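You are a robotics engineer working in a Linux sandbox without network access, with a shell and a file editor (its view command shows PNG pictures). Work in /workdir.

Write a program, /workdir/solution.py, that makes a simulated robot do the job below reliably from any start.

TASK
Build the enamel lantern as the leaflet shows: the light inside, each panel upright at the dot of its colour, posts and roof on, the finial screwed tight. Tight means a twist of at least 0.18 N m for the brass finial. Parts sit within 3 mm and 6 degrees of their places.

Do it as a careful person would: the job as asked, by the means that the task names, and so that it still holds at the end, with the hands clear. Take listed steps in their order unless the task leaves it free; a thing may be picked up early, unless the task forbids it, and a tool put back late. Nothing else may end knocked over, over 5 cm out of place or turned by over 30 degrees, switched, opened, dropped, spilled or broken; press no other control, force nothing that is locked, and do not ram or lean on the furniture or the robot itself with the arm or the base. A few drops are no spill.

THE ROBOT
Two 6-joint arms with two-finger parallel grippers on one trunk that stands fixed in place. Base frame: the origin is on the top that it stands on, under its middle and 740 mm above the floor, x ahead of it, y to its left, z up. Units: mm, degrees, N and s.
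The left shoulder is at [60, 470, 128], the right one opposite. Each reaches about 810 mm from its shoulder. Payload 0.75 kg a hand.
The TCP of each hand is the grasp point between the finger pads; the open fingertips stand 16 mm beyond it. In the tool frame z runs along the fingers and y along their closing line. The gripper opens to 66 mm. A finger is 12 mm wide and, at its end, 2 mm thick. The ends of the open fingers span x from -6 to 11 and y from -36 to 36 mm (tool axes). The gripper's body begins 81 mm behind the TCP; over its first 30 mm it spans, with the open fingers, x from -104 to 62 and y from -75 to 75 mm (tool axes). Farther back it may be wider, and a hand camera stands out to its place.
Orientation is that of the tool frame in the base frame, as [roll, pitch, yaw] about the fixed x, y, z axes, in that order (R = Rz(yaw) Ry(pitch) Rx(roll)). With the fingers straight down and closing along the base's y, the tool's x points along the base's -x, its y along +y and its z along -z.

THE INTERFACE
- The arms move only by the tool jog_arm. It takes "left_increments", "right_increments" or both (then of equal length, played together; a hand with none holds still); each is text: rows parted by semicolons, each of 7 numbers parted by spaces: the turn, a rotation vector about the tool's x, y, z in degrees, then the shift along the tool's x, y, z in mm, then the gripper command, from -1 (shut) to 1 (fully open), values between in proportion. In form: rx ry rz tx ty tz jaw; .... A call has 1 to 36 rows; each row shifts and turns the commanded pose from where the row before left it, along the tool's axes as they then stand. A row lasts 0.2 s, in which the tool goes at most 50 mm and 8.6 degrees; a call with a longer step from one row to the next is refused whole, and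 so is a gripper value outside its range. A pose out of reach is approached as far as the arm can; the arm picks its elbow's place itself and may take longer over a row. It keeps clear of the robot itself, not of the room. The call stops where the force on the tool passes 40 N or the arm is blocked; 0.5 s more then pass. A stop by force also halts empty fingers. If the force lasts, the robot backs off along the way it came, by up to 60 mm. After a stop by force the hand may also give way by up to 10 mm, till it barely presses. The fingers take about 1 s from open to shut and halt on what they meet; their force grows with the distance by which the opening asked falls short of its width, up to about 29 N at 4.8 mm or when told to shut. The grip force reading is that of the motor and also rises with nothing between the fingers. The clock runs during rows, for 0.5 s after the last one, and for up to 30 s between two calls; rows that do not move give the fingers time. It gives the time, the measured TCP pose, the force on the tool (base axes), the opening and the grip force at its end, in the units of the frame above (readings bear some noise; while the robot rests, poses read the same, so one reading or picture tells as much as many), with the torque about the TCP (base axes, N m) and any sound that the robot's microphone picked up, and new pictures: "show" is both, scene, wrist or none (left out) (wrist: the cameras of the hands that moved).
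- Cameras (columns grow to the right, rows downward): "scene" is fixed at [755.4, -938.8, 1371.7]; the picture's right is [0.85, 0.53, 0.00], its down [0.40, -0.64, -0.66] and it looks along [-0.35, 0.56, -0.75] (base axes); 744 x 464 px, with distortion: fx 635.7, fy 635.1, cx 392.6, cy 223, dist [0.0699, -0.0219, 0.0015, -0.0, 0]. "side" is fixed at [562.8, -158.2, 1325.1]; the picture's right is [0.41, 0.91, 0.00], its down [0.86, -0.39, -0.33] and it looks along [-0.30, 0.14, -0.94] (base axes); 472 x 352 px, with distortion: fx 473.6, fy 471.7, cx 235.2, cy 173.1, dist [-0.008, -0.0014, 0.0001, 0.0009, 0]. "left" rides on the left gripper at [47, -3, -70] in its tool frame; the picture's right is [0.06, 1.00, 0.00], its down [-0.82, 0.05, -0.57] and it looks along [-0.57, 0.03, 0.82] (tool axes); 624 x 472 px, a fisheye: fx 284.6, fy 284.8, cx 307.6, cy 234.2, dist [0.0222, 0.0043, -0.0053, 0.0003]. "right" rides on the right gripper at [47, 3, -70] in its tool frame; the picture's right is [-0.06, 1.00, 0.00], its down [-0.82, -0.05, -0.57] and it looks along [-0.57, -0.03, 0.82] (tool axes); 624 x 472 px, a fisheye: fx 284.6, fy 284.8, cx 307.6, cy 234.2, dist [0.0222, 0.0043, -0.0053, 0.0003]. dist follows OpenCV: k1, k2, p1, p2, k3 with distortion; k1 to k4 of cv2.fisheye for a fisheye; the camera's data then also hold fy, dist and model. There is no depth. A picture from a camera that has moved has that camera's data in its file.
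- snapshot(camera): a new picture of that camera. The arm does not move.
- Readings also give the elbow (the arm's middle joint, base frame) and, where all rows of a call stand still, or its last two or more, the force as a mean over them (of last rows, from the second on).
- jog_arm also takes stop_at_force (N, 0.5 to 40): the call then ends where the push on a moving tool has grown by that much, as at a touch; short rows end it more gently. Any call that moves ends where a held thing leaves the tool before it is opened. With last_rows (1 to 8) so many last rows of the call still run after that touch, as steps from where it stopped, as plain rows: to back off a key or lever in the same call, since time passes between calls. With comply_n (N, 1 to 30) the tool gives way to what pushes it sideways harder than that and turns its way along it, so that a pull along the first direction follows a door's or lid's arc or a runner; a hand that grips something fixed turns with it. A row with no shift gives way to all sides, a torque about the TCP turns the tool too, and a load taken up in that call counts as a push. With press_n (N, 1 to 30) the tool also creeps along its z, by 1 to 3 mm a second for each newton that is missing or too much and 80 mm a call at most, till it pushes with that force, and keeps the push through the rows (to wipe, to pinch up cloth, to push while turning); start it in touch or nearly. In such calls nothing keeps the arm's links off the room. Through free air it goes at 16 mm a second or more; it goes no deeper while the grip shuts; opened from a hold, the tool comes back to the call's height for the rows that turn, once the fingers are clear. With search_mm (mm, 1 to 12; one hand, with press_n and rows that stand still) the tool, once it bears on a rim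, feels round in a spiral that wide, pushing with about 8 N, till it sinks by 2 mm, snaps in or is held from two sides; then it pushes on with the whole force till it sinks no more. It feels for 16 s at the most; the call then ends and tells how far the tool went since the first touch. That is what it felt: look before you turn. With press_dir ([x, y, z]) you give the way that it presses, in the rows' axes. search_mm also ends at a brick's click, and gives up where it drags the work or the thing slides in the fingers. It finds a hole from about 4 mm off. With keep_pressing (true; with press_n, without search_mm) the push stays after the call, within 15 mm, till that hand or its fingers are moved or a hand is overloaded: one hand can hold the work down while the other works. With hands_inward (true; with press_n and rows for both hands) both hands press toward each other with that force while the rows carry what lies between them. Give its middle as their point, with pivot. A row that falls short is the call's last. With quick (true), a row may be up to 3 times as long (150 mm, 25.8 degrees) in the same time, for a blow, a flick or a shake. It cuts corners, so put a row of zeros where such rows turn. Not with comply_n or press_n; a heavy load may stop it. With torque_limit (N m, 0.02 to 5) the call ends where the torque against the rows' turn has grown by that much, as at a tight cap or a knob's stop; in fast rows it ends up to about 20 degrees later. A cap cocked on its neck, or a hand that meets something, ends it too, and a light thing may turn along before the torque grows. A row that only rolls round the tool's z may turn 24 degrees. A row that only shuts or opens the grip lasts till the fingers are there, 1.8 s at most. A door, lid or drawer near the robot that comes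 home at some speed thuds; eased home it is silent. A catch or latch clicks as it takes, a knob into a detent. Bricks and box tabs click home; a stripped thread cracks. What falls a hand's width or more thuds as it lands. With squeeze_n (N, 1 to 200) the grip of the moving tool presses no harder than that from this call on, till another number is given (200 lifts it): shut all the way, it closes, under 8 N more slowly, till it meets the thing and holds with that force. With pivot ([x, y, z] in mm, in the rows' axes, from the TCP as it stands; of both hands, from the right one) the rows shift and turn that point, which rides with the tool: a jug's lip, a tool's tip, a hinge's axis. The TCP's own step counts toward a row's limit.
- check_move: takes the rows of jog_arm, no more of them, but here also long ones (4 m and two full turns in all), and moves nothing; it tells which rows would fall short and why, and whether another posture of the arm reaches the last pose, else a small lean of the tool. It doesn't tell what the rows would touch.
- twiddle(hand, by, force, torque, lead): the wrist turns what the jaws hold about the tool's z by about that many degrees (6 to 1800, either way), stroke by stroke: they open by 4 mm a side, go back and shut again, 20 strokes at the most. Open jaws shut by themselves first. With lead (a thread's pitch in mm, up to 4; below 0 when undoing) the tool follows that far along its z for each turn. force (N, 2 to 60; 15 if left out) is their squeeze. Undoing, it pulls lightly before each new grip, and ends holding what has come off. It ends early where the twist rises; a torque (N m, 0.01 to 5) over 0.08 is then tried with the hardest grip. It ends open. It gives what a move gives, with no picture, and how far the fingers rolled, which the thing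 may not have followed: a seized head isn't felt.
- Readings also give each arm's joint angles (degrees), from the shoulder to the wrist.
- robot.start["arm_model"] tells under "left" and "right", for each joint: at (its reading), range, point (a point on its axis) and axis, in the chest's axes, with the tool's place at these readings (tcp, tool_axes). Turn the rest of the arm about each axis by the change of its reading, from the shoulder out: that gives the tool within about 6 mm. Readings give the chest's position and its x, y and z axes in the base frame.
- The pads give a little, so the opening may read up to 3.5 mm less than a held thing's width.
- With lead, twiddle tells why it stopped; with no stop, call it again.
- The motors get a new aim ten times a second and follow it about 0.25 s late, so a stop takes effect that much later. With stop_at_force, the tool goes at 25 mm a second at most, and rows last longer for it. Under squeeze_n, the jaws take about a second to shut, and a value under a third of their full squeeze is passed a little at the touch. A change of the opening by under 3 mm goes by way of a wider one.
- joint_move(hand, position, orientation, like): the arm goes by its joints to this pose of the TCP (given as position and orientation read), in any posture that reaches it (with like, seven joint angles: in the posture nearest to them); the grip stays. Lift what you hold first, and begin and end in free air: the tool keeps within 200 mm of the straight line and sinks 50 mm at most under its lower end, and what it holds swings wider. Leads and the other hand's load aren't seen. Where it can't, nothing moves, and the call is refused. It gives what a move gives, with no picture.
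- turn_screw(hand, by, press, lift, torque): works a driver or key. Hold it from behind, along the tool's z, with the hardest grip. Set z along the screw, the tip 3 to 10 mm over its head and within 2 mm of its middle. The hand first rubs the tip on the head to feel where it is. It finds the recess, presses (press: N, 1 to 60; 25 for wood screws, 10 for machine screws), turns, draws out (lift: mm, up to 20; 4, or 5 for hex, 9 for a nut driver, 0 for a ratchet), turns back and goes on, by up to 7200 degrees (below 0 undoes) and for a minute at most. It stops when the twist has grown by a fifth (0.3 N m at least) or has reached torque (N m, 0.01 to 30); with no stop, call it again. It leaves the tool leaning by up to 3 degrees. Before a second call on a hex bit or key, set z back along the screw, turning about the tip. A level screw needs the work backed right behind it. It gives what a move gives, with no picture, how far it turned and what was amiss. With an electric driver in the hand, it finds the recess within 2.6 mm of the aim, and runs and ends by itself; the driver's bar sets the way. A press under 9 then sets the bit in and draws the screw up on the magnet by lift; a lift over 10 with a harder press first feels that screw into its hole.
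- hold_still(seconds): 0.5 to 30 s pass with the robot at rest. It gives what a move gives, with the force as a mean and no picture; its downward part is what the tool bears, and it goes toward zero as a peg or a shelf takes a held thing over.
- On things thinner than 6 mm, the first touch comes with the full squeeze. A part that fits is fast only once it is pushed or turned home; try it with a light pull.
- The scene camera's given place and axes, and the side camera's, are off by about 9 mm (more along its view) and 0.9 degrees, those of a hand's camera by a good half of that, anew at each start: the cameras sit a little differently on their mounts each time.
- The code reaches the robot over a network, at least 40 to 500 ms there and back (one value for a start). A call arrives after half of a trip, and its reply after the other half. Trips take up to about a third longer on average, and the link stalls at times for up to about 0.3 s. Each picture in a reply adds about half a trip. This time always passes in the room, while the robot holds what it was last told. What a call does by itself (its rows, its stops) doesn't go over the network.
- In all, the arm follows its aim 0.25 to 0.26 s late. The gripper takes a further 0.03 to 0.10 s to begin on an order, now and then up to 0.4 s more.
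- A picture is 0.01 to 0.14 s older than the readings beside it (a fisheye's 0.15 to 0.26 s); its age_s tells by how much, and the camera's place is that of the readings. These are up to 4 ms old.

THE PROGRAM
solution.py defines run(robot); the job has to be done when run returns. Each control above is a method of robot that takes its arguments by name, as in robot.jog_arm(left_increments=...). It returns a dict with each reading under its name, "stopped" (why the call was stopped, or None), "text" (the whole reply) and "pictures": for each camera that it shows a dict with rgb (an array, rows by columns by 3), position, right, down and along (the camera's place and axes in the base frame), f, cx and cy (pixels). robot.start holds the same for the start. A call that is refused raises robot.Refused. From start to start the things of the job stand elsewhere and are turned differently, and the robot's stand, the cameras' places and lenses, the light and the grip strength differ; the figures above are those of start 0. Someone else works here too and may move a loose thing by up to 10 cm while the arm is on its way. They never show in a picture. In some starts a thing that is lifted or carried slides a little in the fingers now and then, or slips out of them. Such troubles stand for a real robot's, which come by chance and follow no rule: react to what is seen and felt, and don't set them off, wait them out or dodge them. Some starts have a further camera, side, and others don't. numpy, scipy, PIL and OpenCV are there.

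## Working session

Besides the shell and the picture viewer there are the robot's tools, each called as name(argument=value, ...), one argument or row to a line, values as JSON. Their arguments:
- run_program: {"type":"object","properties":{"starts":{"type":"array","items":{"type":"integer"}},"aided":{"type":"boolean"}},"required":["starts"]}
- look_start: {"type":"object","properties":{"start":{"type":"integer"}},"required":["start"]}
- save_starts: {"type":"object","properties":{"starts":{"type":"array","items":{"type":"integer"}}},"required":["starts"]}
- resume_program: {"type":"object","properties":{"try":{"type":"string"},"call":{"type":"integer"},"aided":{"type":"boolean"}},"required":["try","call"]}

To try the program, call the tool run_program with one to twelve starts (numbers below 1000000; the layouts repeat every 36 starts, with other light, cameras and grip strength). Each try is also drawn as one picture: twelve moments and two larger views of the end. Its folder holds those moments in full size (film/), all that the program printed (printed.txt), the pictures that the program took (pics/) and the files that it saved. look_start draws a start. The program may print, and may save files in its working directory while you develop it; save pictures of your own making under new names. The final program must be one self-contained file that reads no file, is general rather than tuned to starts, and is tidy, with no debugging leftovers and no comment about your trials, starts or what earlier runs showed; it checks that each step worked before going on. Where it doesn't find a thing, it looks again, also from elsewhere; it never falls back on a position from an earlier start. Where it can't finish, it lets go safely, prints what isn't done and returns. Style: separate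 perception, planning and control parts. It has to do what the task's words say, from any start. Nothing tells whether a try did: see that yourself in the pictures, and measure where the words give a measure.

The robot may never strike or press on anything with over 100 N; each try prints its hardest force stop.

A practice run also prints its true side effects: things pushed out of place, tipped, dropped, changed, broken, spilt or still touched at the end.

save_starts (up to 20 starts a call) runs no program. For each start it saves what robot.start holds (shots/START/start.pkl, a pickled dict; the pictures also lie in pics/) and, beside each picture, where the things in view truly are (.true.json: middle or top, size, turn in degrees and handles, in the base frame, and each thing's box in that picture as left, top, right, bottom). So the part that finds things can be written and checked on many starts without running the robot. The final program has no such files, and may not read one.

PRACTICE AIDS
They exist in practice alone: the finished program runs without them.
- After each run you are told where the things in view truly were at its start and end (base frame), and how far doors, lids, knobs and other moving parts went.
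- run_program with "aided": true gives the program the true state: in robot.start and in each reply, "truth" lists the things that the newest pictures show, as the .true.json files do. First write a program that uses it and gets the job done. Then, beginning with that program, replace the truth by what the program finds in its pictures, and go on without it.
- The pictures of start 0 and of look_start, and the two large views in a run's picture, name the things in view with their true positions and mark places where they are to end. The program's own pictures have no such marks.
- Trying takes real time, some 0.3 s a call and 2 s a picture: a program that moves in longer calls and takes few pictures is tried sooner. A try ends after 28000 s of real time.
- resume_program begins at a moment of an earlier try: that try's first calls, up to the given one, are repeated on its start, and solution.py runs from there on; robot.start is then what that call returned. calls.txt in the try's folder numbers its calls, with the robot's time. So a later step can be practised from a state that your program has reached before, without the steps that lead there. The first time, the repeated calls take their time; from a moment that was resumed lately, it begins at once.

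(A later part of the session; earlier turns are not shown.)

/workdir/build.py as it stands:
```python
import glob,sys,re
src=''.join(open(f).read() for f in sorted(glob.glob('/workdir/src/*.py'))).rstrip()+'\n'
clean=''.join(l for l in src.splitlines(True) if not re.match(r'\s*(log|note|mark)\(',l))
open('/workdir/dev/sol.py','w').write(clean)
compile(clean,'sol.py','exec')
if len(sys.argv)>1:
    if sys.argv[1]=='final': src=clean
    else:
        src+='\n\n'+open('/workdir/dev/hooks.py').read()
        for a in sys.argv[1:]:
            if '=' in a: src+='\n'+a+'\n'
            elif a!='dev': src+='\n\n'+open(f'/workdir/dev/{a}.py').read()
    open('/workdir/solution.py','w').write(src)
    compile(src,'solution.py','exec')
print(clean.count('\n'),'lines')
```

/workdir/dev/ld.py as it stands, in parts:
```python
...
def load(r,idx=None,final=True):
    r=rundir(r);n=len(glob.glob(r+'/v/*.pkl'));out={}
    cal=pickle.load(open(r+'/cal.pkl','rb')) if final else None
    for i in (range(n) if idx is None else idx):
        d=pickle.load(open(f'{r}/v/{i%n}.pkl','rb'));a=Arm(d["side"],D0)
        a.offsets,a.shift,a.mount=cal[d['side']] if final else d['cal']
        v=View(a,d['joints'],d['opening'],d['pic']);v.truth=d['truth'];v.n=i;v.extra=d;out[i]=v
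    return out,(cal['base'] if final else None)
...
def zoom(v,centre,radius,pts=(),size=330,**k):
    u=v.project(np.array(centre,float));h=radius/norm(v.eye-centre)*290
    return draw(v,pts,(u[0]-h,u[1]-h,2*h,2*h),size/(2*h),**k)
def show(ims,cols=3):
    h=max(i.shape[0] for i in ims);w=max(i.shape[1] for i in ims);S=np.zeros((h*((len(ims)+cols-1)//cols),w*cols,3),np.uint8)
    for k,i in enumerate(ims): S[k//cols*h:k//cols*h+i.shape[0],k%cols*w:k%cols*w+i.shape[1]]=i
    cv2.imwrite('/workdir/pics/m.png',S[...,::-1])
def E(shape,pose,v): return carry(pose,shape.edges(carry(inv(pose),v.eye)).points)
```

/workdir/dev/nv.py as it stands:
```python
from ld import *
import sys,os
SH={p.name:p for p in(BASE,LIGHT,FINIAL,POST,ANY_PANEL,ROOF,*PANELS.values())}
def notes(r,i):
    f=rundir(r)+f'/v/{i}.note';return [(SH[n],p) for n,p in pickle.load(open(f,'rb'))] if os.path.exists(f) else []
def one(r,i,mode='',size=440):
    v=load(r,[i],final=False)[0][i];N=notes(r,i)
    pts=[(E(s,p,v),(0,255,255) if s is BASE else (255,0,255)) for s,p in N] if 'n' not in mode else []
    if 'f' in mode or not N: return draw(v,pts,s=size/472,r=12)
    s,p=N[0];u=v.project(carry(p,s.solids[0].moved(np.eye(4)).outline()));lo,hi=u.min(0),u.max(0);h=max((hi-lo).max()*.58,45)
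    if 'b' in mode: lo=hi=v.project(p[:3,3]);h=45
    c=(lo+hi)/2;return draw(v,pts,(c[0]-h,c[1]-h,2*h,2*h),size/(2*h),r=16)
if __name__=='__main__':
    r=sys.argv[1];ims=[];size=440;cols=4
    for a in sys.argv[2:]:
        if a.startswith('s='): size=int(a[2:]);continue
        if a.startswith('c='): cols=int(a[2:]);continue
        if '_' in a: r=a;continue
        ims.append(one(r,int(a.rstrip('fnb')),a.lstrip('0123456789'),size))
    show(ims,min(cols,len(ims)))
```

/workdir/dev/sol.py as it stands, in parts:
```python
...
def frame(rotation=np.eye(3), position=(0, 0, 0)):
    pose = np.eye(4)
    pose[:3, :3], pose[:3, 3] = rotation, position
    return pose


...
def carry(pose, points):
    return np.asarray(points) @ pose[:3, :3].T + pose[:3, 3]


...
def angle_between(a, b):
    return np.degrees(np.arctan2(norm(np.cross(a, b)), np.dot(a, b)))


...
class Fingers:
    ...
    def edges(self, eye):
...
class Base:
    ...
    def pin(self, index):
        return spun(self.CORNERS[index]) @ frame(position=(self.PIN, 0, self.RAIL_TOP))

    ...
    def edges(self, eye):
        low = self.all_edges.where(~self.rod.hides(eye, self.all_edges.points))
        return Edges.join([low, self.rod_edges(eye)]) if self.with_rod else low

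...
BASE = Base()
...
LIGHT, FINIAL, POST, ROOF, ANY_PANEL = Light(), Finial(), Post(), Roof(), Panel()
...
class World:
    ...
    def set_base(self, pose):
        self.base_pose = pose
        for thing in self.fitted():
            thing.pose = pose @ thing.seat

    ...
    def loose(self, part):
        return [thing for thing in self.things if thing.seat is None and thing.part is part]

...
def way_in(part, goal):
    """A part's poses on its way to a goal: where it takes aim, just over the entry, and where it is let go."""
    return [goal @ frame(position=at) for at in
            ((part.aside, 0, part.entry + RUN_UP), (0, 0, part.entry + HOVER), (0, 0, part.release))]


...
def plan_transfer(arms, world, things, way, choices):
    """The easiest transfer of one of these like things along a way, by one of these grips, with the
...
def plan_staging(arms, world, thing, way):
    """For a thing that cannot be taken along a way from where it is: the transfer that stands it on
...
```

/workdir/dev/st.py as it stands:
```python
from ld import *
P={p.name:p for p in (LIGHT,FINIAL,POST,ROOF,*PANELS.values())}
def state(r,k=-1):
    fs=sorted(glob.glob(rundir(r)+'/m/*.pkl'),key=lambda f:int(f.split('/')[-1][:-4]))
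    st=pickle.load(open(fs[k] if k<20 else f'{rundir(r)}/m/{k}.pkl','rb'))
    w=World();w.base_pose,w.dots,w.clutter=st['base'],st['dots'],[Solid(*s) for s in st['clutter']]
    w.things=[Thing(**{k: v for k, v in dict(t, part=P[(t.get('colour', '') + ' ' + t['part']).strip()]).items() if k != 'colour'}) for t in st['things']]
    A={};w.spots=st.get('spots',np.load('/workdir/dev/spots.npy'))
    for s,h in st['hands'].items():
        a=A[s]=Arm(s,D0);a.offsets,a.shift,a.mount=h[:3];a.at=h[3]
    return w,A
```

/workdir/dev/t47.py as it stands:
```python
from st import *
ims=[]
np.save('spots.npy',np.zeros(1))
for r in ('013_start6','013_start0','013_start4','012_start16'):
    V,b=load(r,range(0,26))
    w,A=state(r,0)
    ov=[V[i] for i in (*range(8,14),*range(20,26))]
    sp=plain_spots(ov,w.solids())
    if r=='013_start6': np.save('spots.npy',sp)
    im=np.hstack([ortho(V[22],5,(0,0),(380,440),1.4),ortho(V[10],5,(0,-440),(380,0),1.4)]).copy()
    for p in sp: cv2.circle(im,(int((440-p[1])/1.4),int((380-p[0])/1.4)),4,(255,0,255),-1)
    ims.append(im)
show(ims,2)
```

View /workdir/pics/m.png

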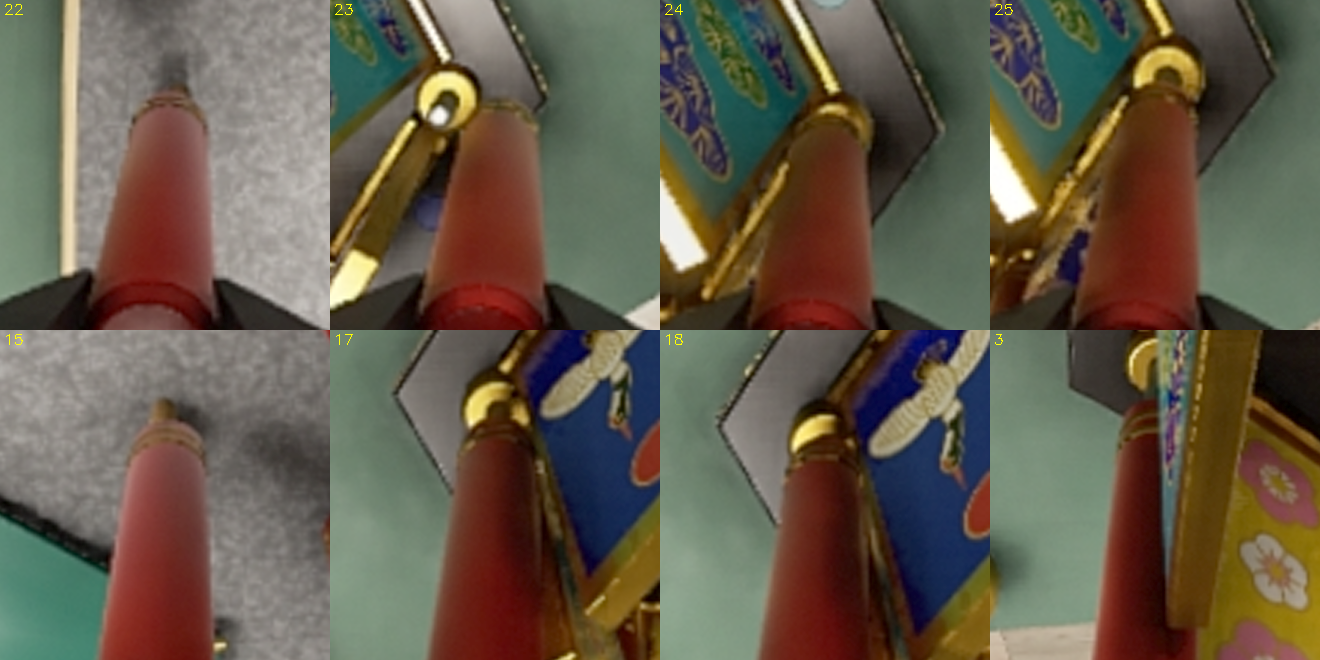

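```bash
cd /workdir/dev && sed -i "s/    w,A=state(r,0)/    w=World();w.base_pose=b\n    for part,side,n in KIT: w.things+=[Thing(part,p) for p in find_parts(part,n,[V[i] for i in (range(8,14) if side=='right' else range(20,26))],*HALVES[side],w.solids())]/" t47.py && python3 t47.py
```

```text
(no output)
```

View /workdir/pics/m.png

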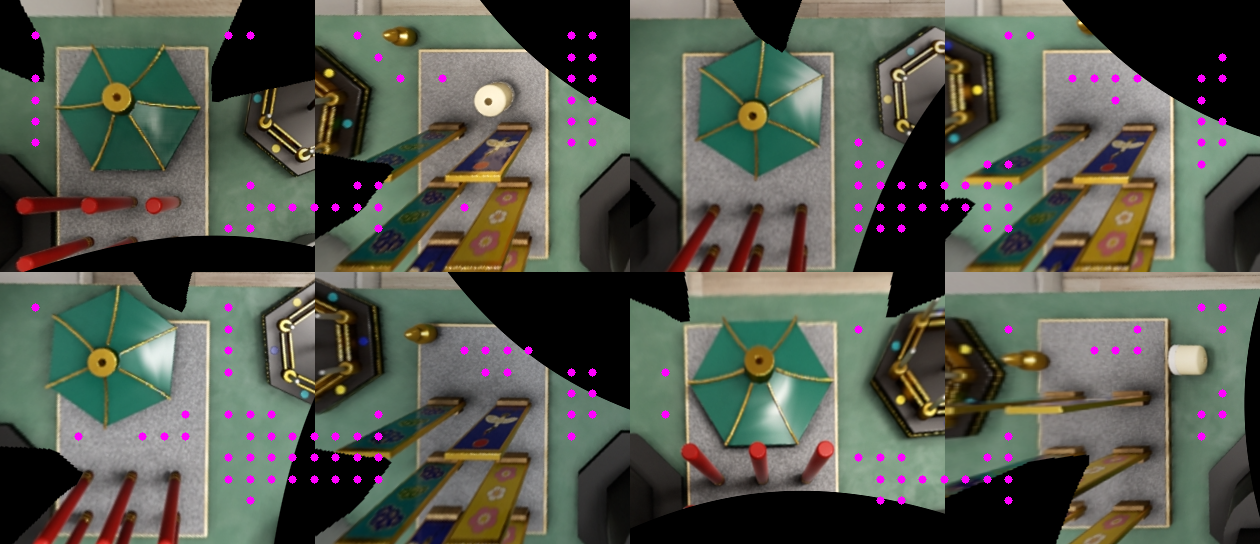

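```bash
cd /workdir && python3 build.py dev "RESUME='013_start6:109'" && cd dev && cat > t46.py <<'E'
from st import *
w,A=state('013_start6',109)
f=w.loose(FINIAL)[0];f.pose=frame(position=(327,-126,0))
r=w.loose(ROOF)[0];r.seat=frame(position=ROOF.SEAT*Z)
for k,p in enumerate(w.loose(POST)): p.seat=BASE.pin(k)
w.set_base(w.base_pose);t=time.time()
way=way_in(FINIAL,w.base_pose@frame(position=174*Z))
p,d=plan_staging(list(A.values()),w,f,way);print(p.side,d[-1][:3,3],angle_between(p.hold[:3,2],-Z),time.time()-t)
f.pose=d[-1];print(plan_transfer(list(A.values()),w,[f],way,FINIAL.grips).side)
E
python3 t46.py
```

```text
1858 lines
right [ 90. -90.   0.] 0.0 0.8850038051605225
left
```

resume_program(
  try="013_start6",
  call=109,
  aided=true,
)

```text
start 6: the program ran to its end; ended at 1160 s after 183 calls; force stops 0; side effects: lantern finial is still touched; picture: runs/020_start6/film.png
truly, at the start (base frame, mm): lantern base middle [222.0, 13.0, 94.0], turned -10.0 degrees; blue crane panel middle [200.0, -280.0, 67.0], turned 90.0 degrees; teal pine panel middle [125.0, -190.0, 67.0], turned 90.0 degrees; yellow blossom panel middle [50.0, -280.0, 67.0], turned 90.0 degrees; blue crane panel middle [50.0, -190.0, 67.0], turned 90.0 degrees; teal pine panel middle [200.0, -190.0, 67.0], turned 90.0 degrees; yellow blossom panel middle [125.0, -280.0, 67.0], turned 90.0 degrees; red lantern post middle [95.0, 195.0, 63.0], turned 90.0 degrees; red lantern post middle [95.0, 255.0, 63.0], turned 90.0 degrees; red lantern post middle [95.0, 315.0, 63.0], turned 90.0 degrees; red lantern post middle [40.0, 195.0, 63.0], turned 90.0 degrees; red lantern post middle [40.0, 255.0, 63.0], turned 90.0 degrees; red lantern post middle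 [40.0, 315.0, 63.0], turned 90.0 degrees; cream ring light middle [246.0, -259.0, 29.0], turned 144.0 degrees; green lantern roof middle [220.0, 255.0, 34.0], turned 90.0 degrees; brass finial middle [327.0, -126.0, 20.0], turned 134.0 degrees
truly, at the end (base frame, mm): lantern base middle [222.0, 13.0, 94.0], turned -10.0 degrees; blue crane panel middle [275.0, 32.0, 75.0], turned 110.0 degrees; teal pine panel middle [212.0, -43.0, 75.0], turned 170.0 degrees; yellow blossom panel middle [265.0, -24.0, 75.0], turned 50.0 degrees; blue crane panel middle [168.0, -7.0, 75.0], turned 110.0 degrees; teal pine panel middle [231.0, 70.0, 75.0], turned 170.0 degrees; yellow blossom panel middle [178.0, 49.0, 75.0], turned -130.0 degrees; red lantern post middle [245.0, -49.0, 83.0], turned -1.0 degrees; red lantern post middle [180.0, -38.0, 83.0], turned 36.0 degrees; red lantern post middle [157.0, 24.0, 83.0], turned 170.0 degrees; red lantern post middle [287.0, 2.0, 83.0], turned 171.0 degrees; red lantern post middle [264.0, 64.0, 83.0], turned -115.0 degrees; red lantern post middle [199.0, 75.0, 83.0], turned -41.0 degrees; cream ring light middle [221.0, 12.0, 37.0], turned 68.0 degrees; green lantern roof middle [222.0, 13.0, 152.0], turned -131.0 degrees; brass finial middle [91.0, -86.0, 47.0], turned 151.0 degrees
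```

```bash
cd /workdir/dev && grep -v "held\|  base\|at grasp\|MARK" ../runs/020_start6/log.txt | cut -c1-150 | awk 'NR<=22 || NR>=62'; grep -n MARK ../runs/020_start6/log.txt | tail -4
```

```text
[110 t421 v-1] LEANS {10: 0, 250: -2, 320: 7, 200: -6, 80: -7, 140: 0}
[112 t428 v2] leans [(320, 7.25, 2.65), (140, 0.0, 2.79), (20, 0.25, 2.45), (80, -7.0, 2.42), (200, -6.75, 3.05), (260, -3.0, 2.93)]
[116 t441 v3] LEANS {10: 0, 250: -2, 320: 0, 200: -6, 80: -7, 140: 0}
[122 t460 v4] LEANS {10: 0, 250: -2, 320: 0, 200: -6, 80: 1, 140: 0}
[123 t461 v4] LEANS {10: 0, 250: -2, 320: 0, 200: -6, 80: -6, 140: 0}
[128 t481 v5] LEANS {10: 0, 250: -2, 320: 0, 200: 1, 80: -6, 140: 0}
[134 t498 v6] LEANS {10: 0, 250: 1, 320: 0, 200: 1, 80: -6, 140: 0}
[139 t512 v9] leans [(320, -0.25, 3.32), (140, 0.25, 2.95), (20, 0.5, 3.04), (80, -7.0, 2.46), (200, 0.5, 2.48), (260, 0.25, 2.32)]
[143 t526 v10] LEANS {10: 0, 250: 1, 320: 0, 200: 1, 80: 0, 140: 0}
[148 t541 v13] leans [(320, -0.25, 3.52), (140, 0.0, 2.74), (20, 0.25, 2.76), (80, 0.0, 2.97), (200, 0.25, 2.76), (260, 0.25, 2.49)]
[150 t557 v14] pick post 0.5 [-0.16  0.16 -0.02 -2.16  1.06 -1.79]
[153 t566 v15]  insert post [ 77.52   9.78 102.52 -33.79  55.    73.84] 34.24
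[154 t572 v16]    seen [-0.55  1.52 -1.   15.3   3.2  57.48]
[155 t578 v16] LEANS {10: 0, 250: -2, 320: 0, 200: 1, 80: 0, 140: 0}
[155 t578 v17]    rehearsed [ 0.02 -0.41  0.57 -1.86 -2.35 29.06]
[155 t578 v17]    seen [ 0.1  -0.14  0.85 -1.31 -1.89 28.04]
[156 t586 v18]    tried [ 0.83  0.51  0.51 -4.34  1.43 22.83] [0.0, 1.5, 9.4]
[156 t586 v18]    seen [ 1.42 -0.28  0.27 -2.8   2.64 22.61]
[157 t593 v18] LEANS {10: 0, 250: 2, 320: 0, 200: 1, 80: 0, 140: 0}
[157 t593 v19]    rehearsed [ 0.15  0.23 -0.12 -0.3   0.08 29.3 ]
[157 t593 v19]    seen [-0.4   0.52 -0.05 -0.53 -2.45 29.54]
[158 t600 v19] LEANS {10: 0, 250: 4, 320: 0, 200: 1, 80: 0, 140: 0}
[184 t751 v40] LEANS {10: 5, 250: 7, 320: 0, 200: 1, 80: 0, 140: 0}
[184 t751 v41]    tried [-0.52 -0.27 -0.19  0.28 -1.45 14.3 ] [0.9, -1.6, 2.7]
[184 t751 v41]    seen [-0.73 -0.16 -0.31 -0.09 -1.73 13.62]
[185 t754 v42]    home [ 0.08  0.07 -0.14 -0.9   0.62  9.13] [0.0, 0.1, 2.8]
[185 t754 v42]    seen [-0.7  -0.4  -0.19  0.16 -2.    8.41]
[187 t758 v43]   RELEASED 0.3147572 [ 0.1  -0.68 -0.03  0.68 -0.32 -0.14]
[189 t768 v44] pick post 0.65 [-0.18 -0.35 -0.    0.71  1.22 -1.53]
[192 t776 v45]  insert post [ 83.21  21.59  81.46 -21.01  60.79  48.34] 25.2
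[193 t782 v46]    seen [-0.86  0.94  0.76 10.57  3.85 45.9 ]
[194 t788 v47]    rehearsed [ 0.31 -0.15 -0.04  0.11  0.31 31.02]
[194 t788 v47]    seen [ 0.55  0.    0.16  0.79 -0.18 30.7 ]
[195 t795 v48]    tried [-0.42  0.24  0.18 -0.69  0.05 15.01] [0.3, -1.3, 2.8]
[195 t795 v48]    seen [-0.04  0.02  0.19 -0.28  1.26 14.07]
[196 t797 v49]    home [-0.34 -0.15  0.21 -0.26 -0.05 11.48] [1.1, -2.5, 2.4]
[196 t797 v49]    seen [-0.01 -0.15  0.3   0.18  1.17 11.21]
[198 t802 v50]   RELEASED 0.49972528 [ 0.31  0.49  0.02 -0.44 -0.33 -0.72]
[200 t811 v51] pick post 0.72 [-0.15 -0.04 -0.    0.61  1.55 -1.43]
[203 t820 v52]  insert post [ 68.08   7.32 102.5  -16.11  49.97  33.  ] 25.29
[204 t826 v53]    seen [ 3.2  -1.16  1.39 18.13  2.18 48.39]
[205 t832 v54]    rehearsed [-0.16 -0.02 -0.22 -3.46  0.87 30.11]
[205 t832 v54]    seen [ 0.05  0.26 -0.79 -5.24 -1.31 26.56]
[206 t840 v55]    tried [-0.16 -0.01 -0.23 -1.   -0.9  17.68] [1.3, -1.4, 2.6]
[206 t840 v55]    seen [-0.89  0.11 -0.26 -1.32 -2.53 16.93]
[207 t842 v56]    home [-0.09  0.23 -0.24 -1.28 -0.02 13.96] [-2.4, 4.0, -0.6]
[207 t842 v56]    seen [-0.12  0.69 -0.3  -1.68  0.31 13.58]
[209 t847 v57]   RELEASED 0.52879167 [-1.38 -0.64  0.62 -0.78  1.08  0.39]
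[211 t856 v58] pick post 0.73 [ 0.38 -0.06 -0.01  0.14  1.91 -1.42]
[214 t865 v59]  insert post [ 70.33   2.22 112.98  28.06  36.7  -52.42] 35.13
[215 t870 v60]    seen [-0.25 -0.46 -0.37 13.31 -6.53 49.49]
[216 t876 v61]    rehearsed [ 0.05  0.1   0.08 -2.   -0.4  29.61]
[216 t876 v61]    seen [ 0.2   0.24  0.19 -1.89 -0.2  29.14]
[217 t884 v62]    tried [ 0.16  0.11  0.24 -0.17  0.53 16.06] [0.3, -1.0, 2.6]
[217 t884 v62]    seen [ 0.14  0.49  0.43 -0.72  0.76 13.94]
[218 t886 v63]    home [ 0.09 -0.06  0.15  0.05 -0.09 11.43] [-0.6, -1.3, 2.3]
[218 t886 v63]    seen [ 0.28  0.05  0.58  0.08  0.61 10.81]
[220 t890 v64]   RELEASED 0.52184796 [ 0.35  0.72  0.05 -1.64 -0.4   0.48]
[222 t898 v65] pick post 0.71 [ 0.09  0.32  0.   -0.03  3.   -3.07]
[225 t907 v66]  insert post [ 86.35  18.15  90.04 -34.87  85.24 111.3 ] 35.06
[226 t916 v67]    seen [ 0.76 -0.88  1.22 16.13  4.51 44.8 ]
[227 t922 v68]    rehearsed [-0.12 -0.3   0.13 -0.18 -2.86 28.3 ]
[227 t922 v68]    seen [-0.3  -0.31 -0.06  0.5  -2.51 29.48]
[228 t929 v69]    tried [-0.03  0.47  0.02 -0.71 -1.37 16.58] [-0.9, -0.8, 3.4]
[228 t929 v69]    seen [-0.11  0.43  0.05 -0.6  -1.79 16.45]
[229 t931 v70]    home [-0.2   0.43  0.16 -0.83 -2.1  12.74] [-1.2, -0.8, 2.6]
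[229 t931 v70]    seen [ 0.05  0.48  0.17 -0.9  -1.42 12.84]
[231 t936 v71]   RELEASED 0.49830845 [-0.66 -0.98  0.03  1.18 -0.93 -0.74]
[234 t947 v74] leans [(320, 0.0, 3.25), (140, -0.5, 3.75), (20, 7.25, 2.48), (80, 0.25, 3.06), (200, -0.0, 2.7), (260, 7.25, 2.55)]
[238 t960 v75] LEANS {10: -1, 250: 7, 320: 0, 200: 1, 80: 0, 140: 0}
[244 t979 v76] LEANS {10: -1, 250: 0, 320: 0, 200: 1, 80: 0, 140: 0}
[245 t980 v76] LEANS {10: -1, 250: 6, 320: 0, 200: 1, 80: 0, 140: 0}
[249 t994 v79] leans [(320, -0.25, 3.02), (140, -0.25, 3.5), (20, 0.25, 2.73), (80, 0.5, 2.81), (200, -0.0, 2.78), (260, 5.5, 2.27)]
[253 t1009 v80] LEANS {10: -1, 250: 0, 320: 0, 200: 1, 80: 0, 140: 0}
[258 t1025 v83] leans [(320, 0.0, 3.22), (140, 0.0, 3.71), (20, 0.0, 2.78), (80, 0.5, 3.19), (200, -0.0, 2.82), (259, 0.5, 2.08)]
[262 t1040 v85] pick roof 0.96 [-0.35 -0.02  0.42  0.44  0.23 -0.18]
[265 t1050 v86]  insert roof [ 66.87  15.63  80.23   6.98  73.22 142.91] 14.83
[266 t1057 v87]    seen [ 0.19 -0.32 -0.63 -0.82 -1.08 76.6 ]
[267 t1062 v88]    rehearsed [-0.05  0.    0.3   0.23  0.92 58.28]
[267 t1062 v88]    seen [-0.23 -0.22  0.23  0.13  1.01 58.14]
[268 t1070 v89]    tried [ 0.14 -0.14 -0.01  0.62 -0.11 45.74] [3.1, -8.5, -0.5]
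[268 t1070 v89]    seen [ 0.15 -0.14 -0.02  0.57 -0.1  45.75]
[269 t1074 v90]    home [-0.2   0.46 -0.31 -1.76 -1.62  1.81] [0.1, -1.0, 9.6]
[269 t1074 v90]    seen [-0.25 -0.32 -2.81 -0.7  -1.44  1.9 ]
[271 t1078 v91]   RELEASED 0.98 [-0.01 -0.   -0.01 -0.    0.01 -0.  ]
[275 t1096 v94] inspect finial [ 328.55 -127.33   19.34] [-0. -0.  1.]
[275 t1096 v94] staging right [ 90. -90.   0.] 0.0
[277 t1107 v95] pick finial 0.57 [-0.02  0.68 -0.    0.08 -0.3   1.12]
[283 t1129 v97]   set down 10.0 [ 94.29 -90.36   6.28]
[284 t1131 v97]   set down 0 [ 94.58 -89.89   0.39]
[289 t1151 v98] pick finial 0.53 [-0.17  0.22  0.    0.42  1.65 -0.28]
[292 t1160 v99] TROUBLE the finial does not lie in the hand as it should
[292 t1160 v99] END real 1135 cpu 33
227:[231 t936 v71] MARK
247:[258 t1025 v83] MARK
267:[275 t1096 v94] MARK
275:[286 t1135 v97] MARK
```

```bash
cd /workdir/dev && awk '/^\[15[0-9]|^\[16[0-6]/' ../runs/020_start6/log.txt | cut -c1-120; tail -12 ../runs/020_start6/log.txt | cut -c1-120;  python3 nv.py 020_start6 16f 17f 18f 19 20 21 98 99 s=330 c=4
```

```text
[150 t557 v14] pick post 0.5 [-0.16  0.16 -0.02 -2.16  1.06 -1.79]
[151 t562 v14]   at grasp [ 0.13 -0.1  -0.53  0.56 -1.45  1.92]
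[153 t566 v15]   held 14.4 0.47 [55.03  0.7  88.82] [0.46 0.47 0.15]
[153 t566 v15]  insert post [ 77.52   9.78 102.52 -33.79  55.    73.84] 34.24
[154 t572 v16]   held 14.4 0.73 [55.21  0.78 88.44] [0.08 0.04 0.21]
[154 t572 v16]   base 0.68 81.34 [-0.39 -0.33  0.29  0.22 -0.72  0.07]
[154 t572 v16]    seen [-0.55  1.52 -1.   15.3   3.2  57.48]
[155 t578 v16] LEANS {10: 0, 250: -2, 320: 0, 200: 1, 80: 0, 140: 0}
[155 t578 v17]    rehearsed [ 0.02 -0.41  0.57 -1.86 -2.35 29.06]
[155 t578 v17]   held 14.4 0.58279896 [55.11  0.55 88.64] [-0.09 -0.09 -0.1 ]
[155 t578 v17]   base 0.7 46.48 [-0.23  0.34 -0.32 -0.1  -0.01  0.51]
[155 t578 v17]    seen [ 0.1  -0.14  0.85 -1.31 -1.89 28.04]
[156 t586 v18]    tried [ 0.83  0.51  0.51 -4.34  1.43 22.83] [0.0, 1.5, 9.4]
[156 t586 v18]   held 14.4 0.5329009 [54.18 -1.   89.36] [ 0.43 -0.81 -0.07]
[156 t586 v18]   base 0.75 44.86 [ 0.06  0.14  0.08 -0.22  0.1   0.14]
[156 t586 v18]    seen [ 1.42 -0.28  0.27 -2.8   2.64 22.61]
[157 t593 v18] LEANS {10: 0, 250: 2, 320: 0, 200: 1, 80: 0, 140: 0}
[157 t593 v19]    rehearsed [ 0.15  0.23 -0.12 -0.3   0.08 29.3 ]
[157 t593 v19]   held 14.4 0.4801274 [56.16 -0.48 87.5 ] [-0.82  0.15  0.45]
[157 t593 v19]   base 0.69 50.88 [ 0.02  0.3  -0.04 -0.26  0.32  0.04]
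[157 t593 v19]    seen [-0.4   0.52 -0.05 -0.53 -2.45 29.54]
[158 t600 v19] LEANS {10: 0, 250: 4, 320: 0, 200: 1, 80: 0, 140: 0}
[158 t600 v20]    tried [ 0.85  0.4   0.52 -3.16  1.65 22.7 ] [0.5, 0.7, 10.1]
[158 t600 v20]   held 14.4 0.31543455 [54.82 -1.74 88.63] [ 0.55 -0.69 -0.18]
[158 t600 v20]   base 0.8 41.73 [ 0.05  0.01  0.27 -0.26  0.04 -0.09]
[158 t600 v20]    seen [ 1.44 -0.33  0.12 -2.05  3.33 22.68]
[159 t607 v20] LEANS {10: 0, 250: 7, 320: 0, 200: 1, 80: 0, 140: 0}
[159 t607 v21]    rehearsed [ 0.26  0.18  0.14  2.4   0.23 28.24]
[159 t607 v21]   held 14.4 0.3787191 [53.77 -1.43 89.53] [ 0.44  0.12 -0.15]
[159 t607 v21]   base 0.68 50.52 [-0.06 -0.01 -0.38  0.17 -0.07  0.3 ]
[159 t607 v21]    seen [ 0.66  0.35  0.53  2.14  1.92 27.74]
[160 t615 v22]    tried [ 0.74  0.3   0.11 -0.08  2.19 22.05] [1.4, 0.0, 9.5]
[160 t615 v22]   held 14.4 0.31301868 [53.33 -2.07 89.84] [ 0.17 -0.34 -0.02]
[160 t615 v22]   base 0.71 42.72 [-0.02 -0.06  0.11  0.16  0.26 -0.13]
[160 t615 v22]    seen [ 0.84 -0.05 -0.06  0.85  2.65 22.19]
[161 t622 v23]    rehearsed [ 0.08  0.15  0.02  0.32  1.89 29.  ]
[161 t622 v23]   held 14.4 0.31 [53.37 -1.54 89.69] [0.06 0.26 0.11]
[161 t622 v23]   base 0.71 56.59 [ 0.07  0.14 -0.   -0.11 -0.08  0.1 ]
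[161 t622 v23]    seen [ 0.3   0.42  0.09 -0.33  1.66 29.01]
[162 t629 v24]    tried [ 0.77  0.11  0.03 -1.45  4.36 21.99] [-0.2, -0.1, 7.7]
[162 t629 v24]   held 14.4 0.25 [53.6  -2.02 89.47] [-0.15 -0.29  0.05]
[162 t629 v24]   base 0.72 48.82 [-0.04 -0.02 -0.06  0.04 -0.37 -0.12]
[162 t629 v24]    seen [ 0.59 -0.15  0.06 -1.24  3.94 22.12]
[163 t636 v25]    rehearsed [ 0.02 -0.09 -0.15 -1.66  2.6  28.37]
[163 t636 v25]   held 14.4 0.27 [53.67 -1.63 89.35] [0.03 0.2  0.06]
[163 t636 v25]   base 0.69 56.76 [ 0.02 -0.01  0.12  0.53  1.17  0.32]
[163 t636 v25]    seen [ 0.05  0.08 -0.24 -0.79  2.46 28.15]
[164 t644 v26]    tried [ 0.8   0.45  0.15 -2.54  4.13 21.94] [0.5, 0.0, 8.1]
[164 t644 v26]   held 14.4 0.36 [53.41 -1.94 89.49] [ 0.13 -0.17  0.02]
[164 t644 v26]   base 0.69 49.43 [-0.04 -0.02 -0.15 -0.16 -0.97 -0.32]
[164 t644 v26]    seen [ 0.9   0.31  0.25 -3.15  4.27 22.25]
[165 t651 v27]    rehearsed [ 0.14  0.19 -0.07 -1.17  0.94 28.94]
[165 t651 v27]   held 14.4 0.28 [54.25 -1.41 88.63] [-0.29  0.27  0.27]
[165 t651 v27]   base 0.7 51.74 [ 0.06  0.06  0.02 -0.42  0.21  0.19]
[165 t651 v27]    seen [-0.07  0.44 -0.02 -1.74  0.12 29.03]
[166 t658 v28]    tried [ 0.7   0.15  0.23 -5.93  1.07 22.16] [0.9, 0.7, 8.5]
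[166 t658 v28]   held 14.4 0.43 [54.23 -1.2  88.48] [0.14 0.16 0.14]
[166 t658 v28]   base 0.74 48.68 [-0.03 -0.04 -0.03  0.26 -0.15 -0.3 ]
[166 t658 v28]    seen [ 0.79  0.31  0.28 -6.12  0.77 22.6 ]
[277 t1107 v95] pick finial 0.57 [-0.02  0.68 -0.    0.08 -0.3   1.12]
[278 t1112 v95]   at grasp [ 0.1  -0.12 -0.18 -0.2   1.34  0.23]
[280 t1116 v96]   held 26.0 0.21 [ 5.49 -0.01 23.48] [-0.35  0.05 -0.16]
[282 t1126 v97]   held 26.0 0.13 [ 5.46  0.07 23.54] [-0.99  0.2  -0.06]
[283 t1129 v97]   set down 10.0 [ 94.29 -90.36   6.28]
[284 t1131 v97]   set down 0 [ 94.58 -89.89   0.39]
[286 t1135 v97] MARK
[289 t1151 v98] pick finial 0.53 [-0.17  0.22  0.    0.42  1.65 -0.28]
[290 t1156 v98]   at grasp [ 0.11  0.1  -0.06  0.25 -0.88  0.43]
[292 t1160 v99]   held 25.9 0.07 [-0.19 -0.17 17.71] [ 0.12 -0.03 -0.04]
[292 t1160 v99] TROUBLE the finial does not lie in the hand as it should
[292 t1160 v99] END real 1135 cpu 33
```

View /workdir/pics/m.png

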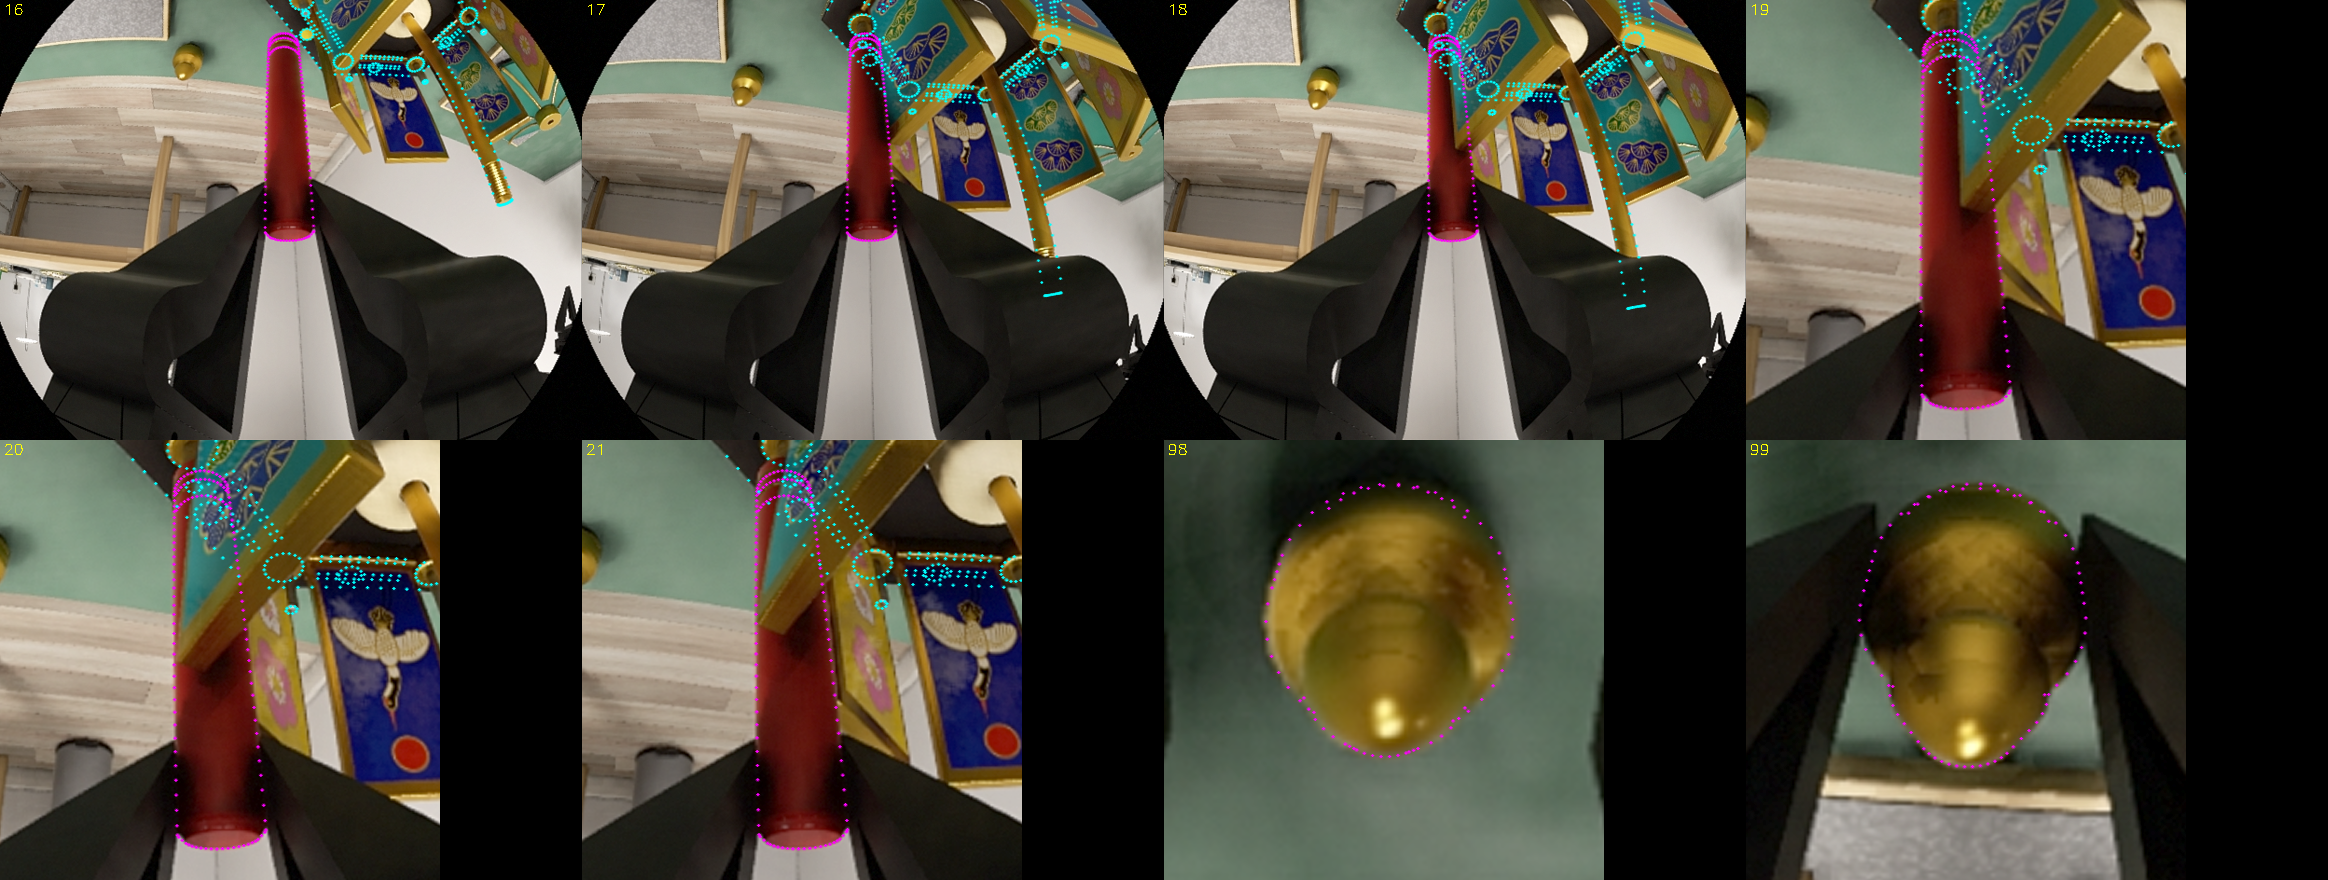

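```bash
cd /workdir/dev && cat > t44.py <<'E'
from nv import *
r='020_start6';ims=[]
for i in (17,18,19,40,41,42):
    v=load(r,[i],final=False)[0][i];N=notes(r,i);s,p=N[0]
    b=N[1][1];e=BASE.edges(carry(inv(b),v.eye));P=carry(b,e.points);P=P[norm(P[:,:2]-p[:2,3],axis=1)<14]
    ims.append(zoom(v,carry(p,-5*Z),24,[(E(s,p,v),(255,0,255)),(P,(0,255,255))],400))
show(ims,3)
E
python3 t44.py; awk '/^\[18[1-5]/' ../runs/020_start6/log.txt | cut -c1-120
```

```text
[181 t731 v38]   held 14.6 0.58 [47.35  0.11 97.77] [-0.09 -0.46  0.26]
[181 t731 v38]  insert post [ 57.58  20.87  82.82  19.36  59.6  -53.27] 25.63
[182 t738 v39]   held 14.6 0.68 [47.53  0.04 97.79] [ 0.03 -0.17 -0.09]
[182 t738 v39]   base 0.83 109.66 [ 0.15 -0.25 -0.03 -0.16  0.09 -1.59]
[182 t738 v39]    seen [ 0.17  0.92  0.91 18.42  4.95 46.84]
[183 t744 v40]    rehearsed [ 0.24 -0.24 -0.35 -3.15 -2.05 31.73]
[183 t744 v40]   held 14.6 0.5634314 [47.49  0.14 97.95] [-0.07 -0.03 -0.13]
[183 t744 v40]   base 0.81 86.57 [ 0.   -0.24  0.1   0.6   0.35 -0.11]
[183 t744 v40]    seen [ 0.05 -0.18 -0.42 -2.92 -2.73 31.59]
[184 t751 v40] LEANS {10: 5, 250: 7, 320: 0, 200: 1, 80: 0, 140: 0}
[184 t751 v41]    tried [-0.52 -0.27 -0.19  0.28 -1.45 14.3 ] [0.9, -1.6, 2.7]
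[184 t751 v41]   held 14.6 0.33789426 [47.29  0.23 98.17] [-0.06  0.05 -0.1 ]
[184 t751 v41]   base 0.77 69.33 [-0.07 -0.22  0.14  0.25 -0.53  0.39]
[184 t751 v41]    seen [-0.73 -0.16 -0.31 -0.09 -1.73 13.62]
[185 t754 v42]    home [ 0.08  0.07 -0.14 -0.9   0.62  9.13] [0.0, 0.1, 2.8]
[185 t754 v42]   held 14.6 0.26792008 [45.53  1.18 99.67] [-0.45  0.71 -0.6 ]
[185 t754 v42]   base 0.69 63.49 [ 0.06 -0.05  0.1   0.2   0.29  0.15]
[185 t754 v42]    seen [-0.7  -0.4  -0.19  0.16 -2.    8.41]
```

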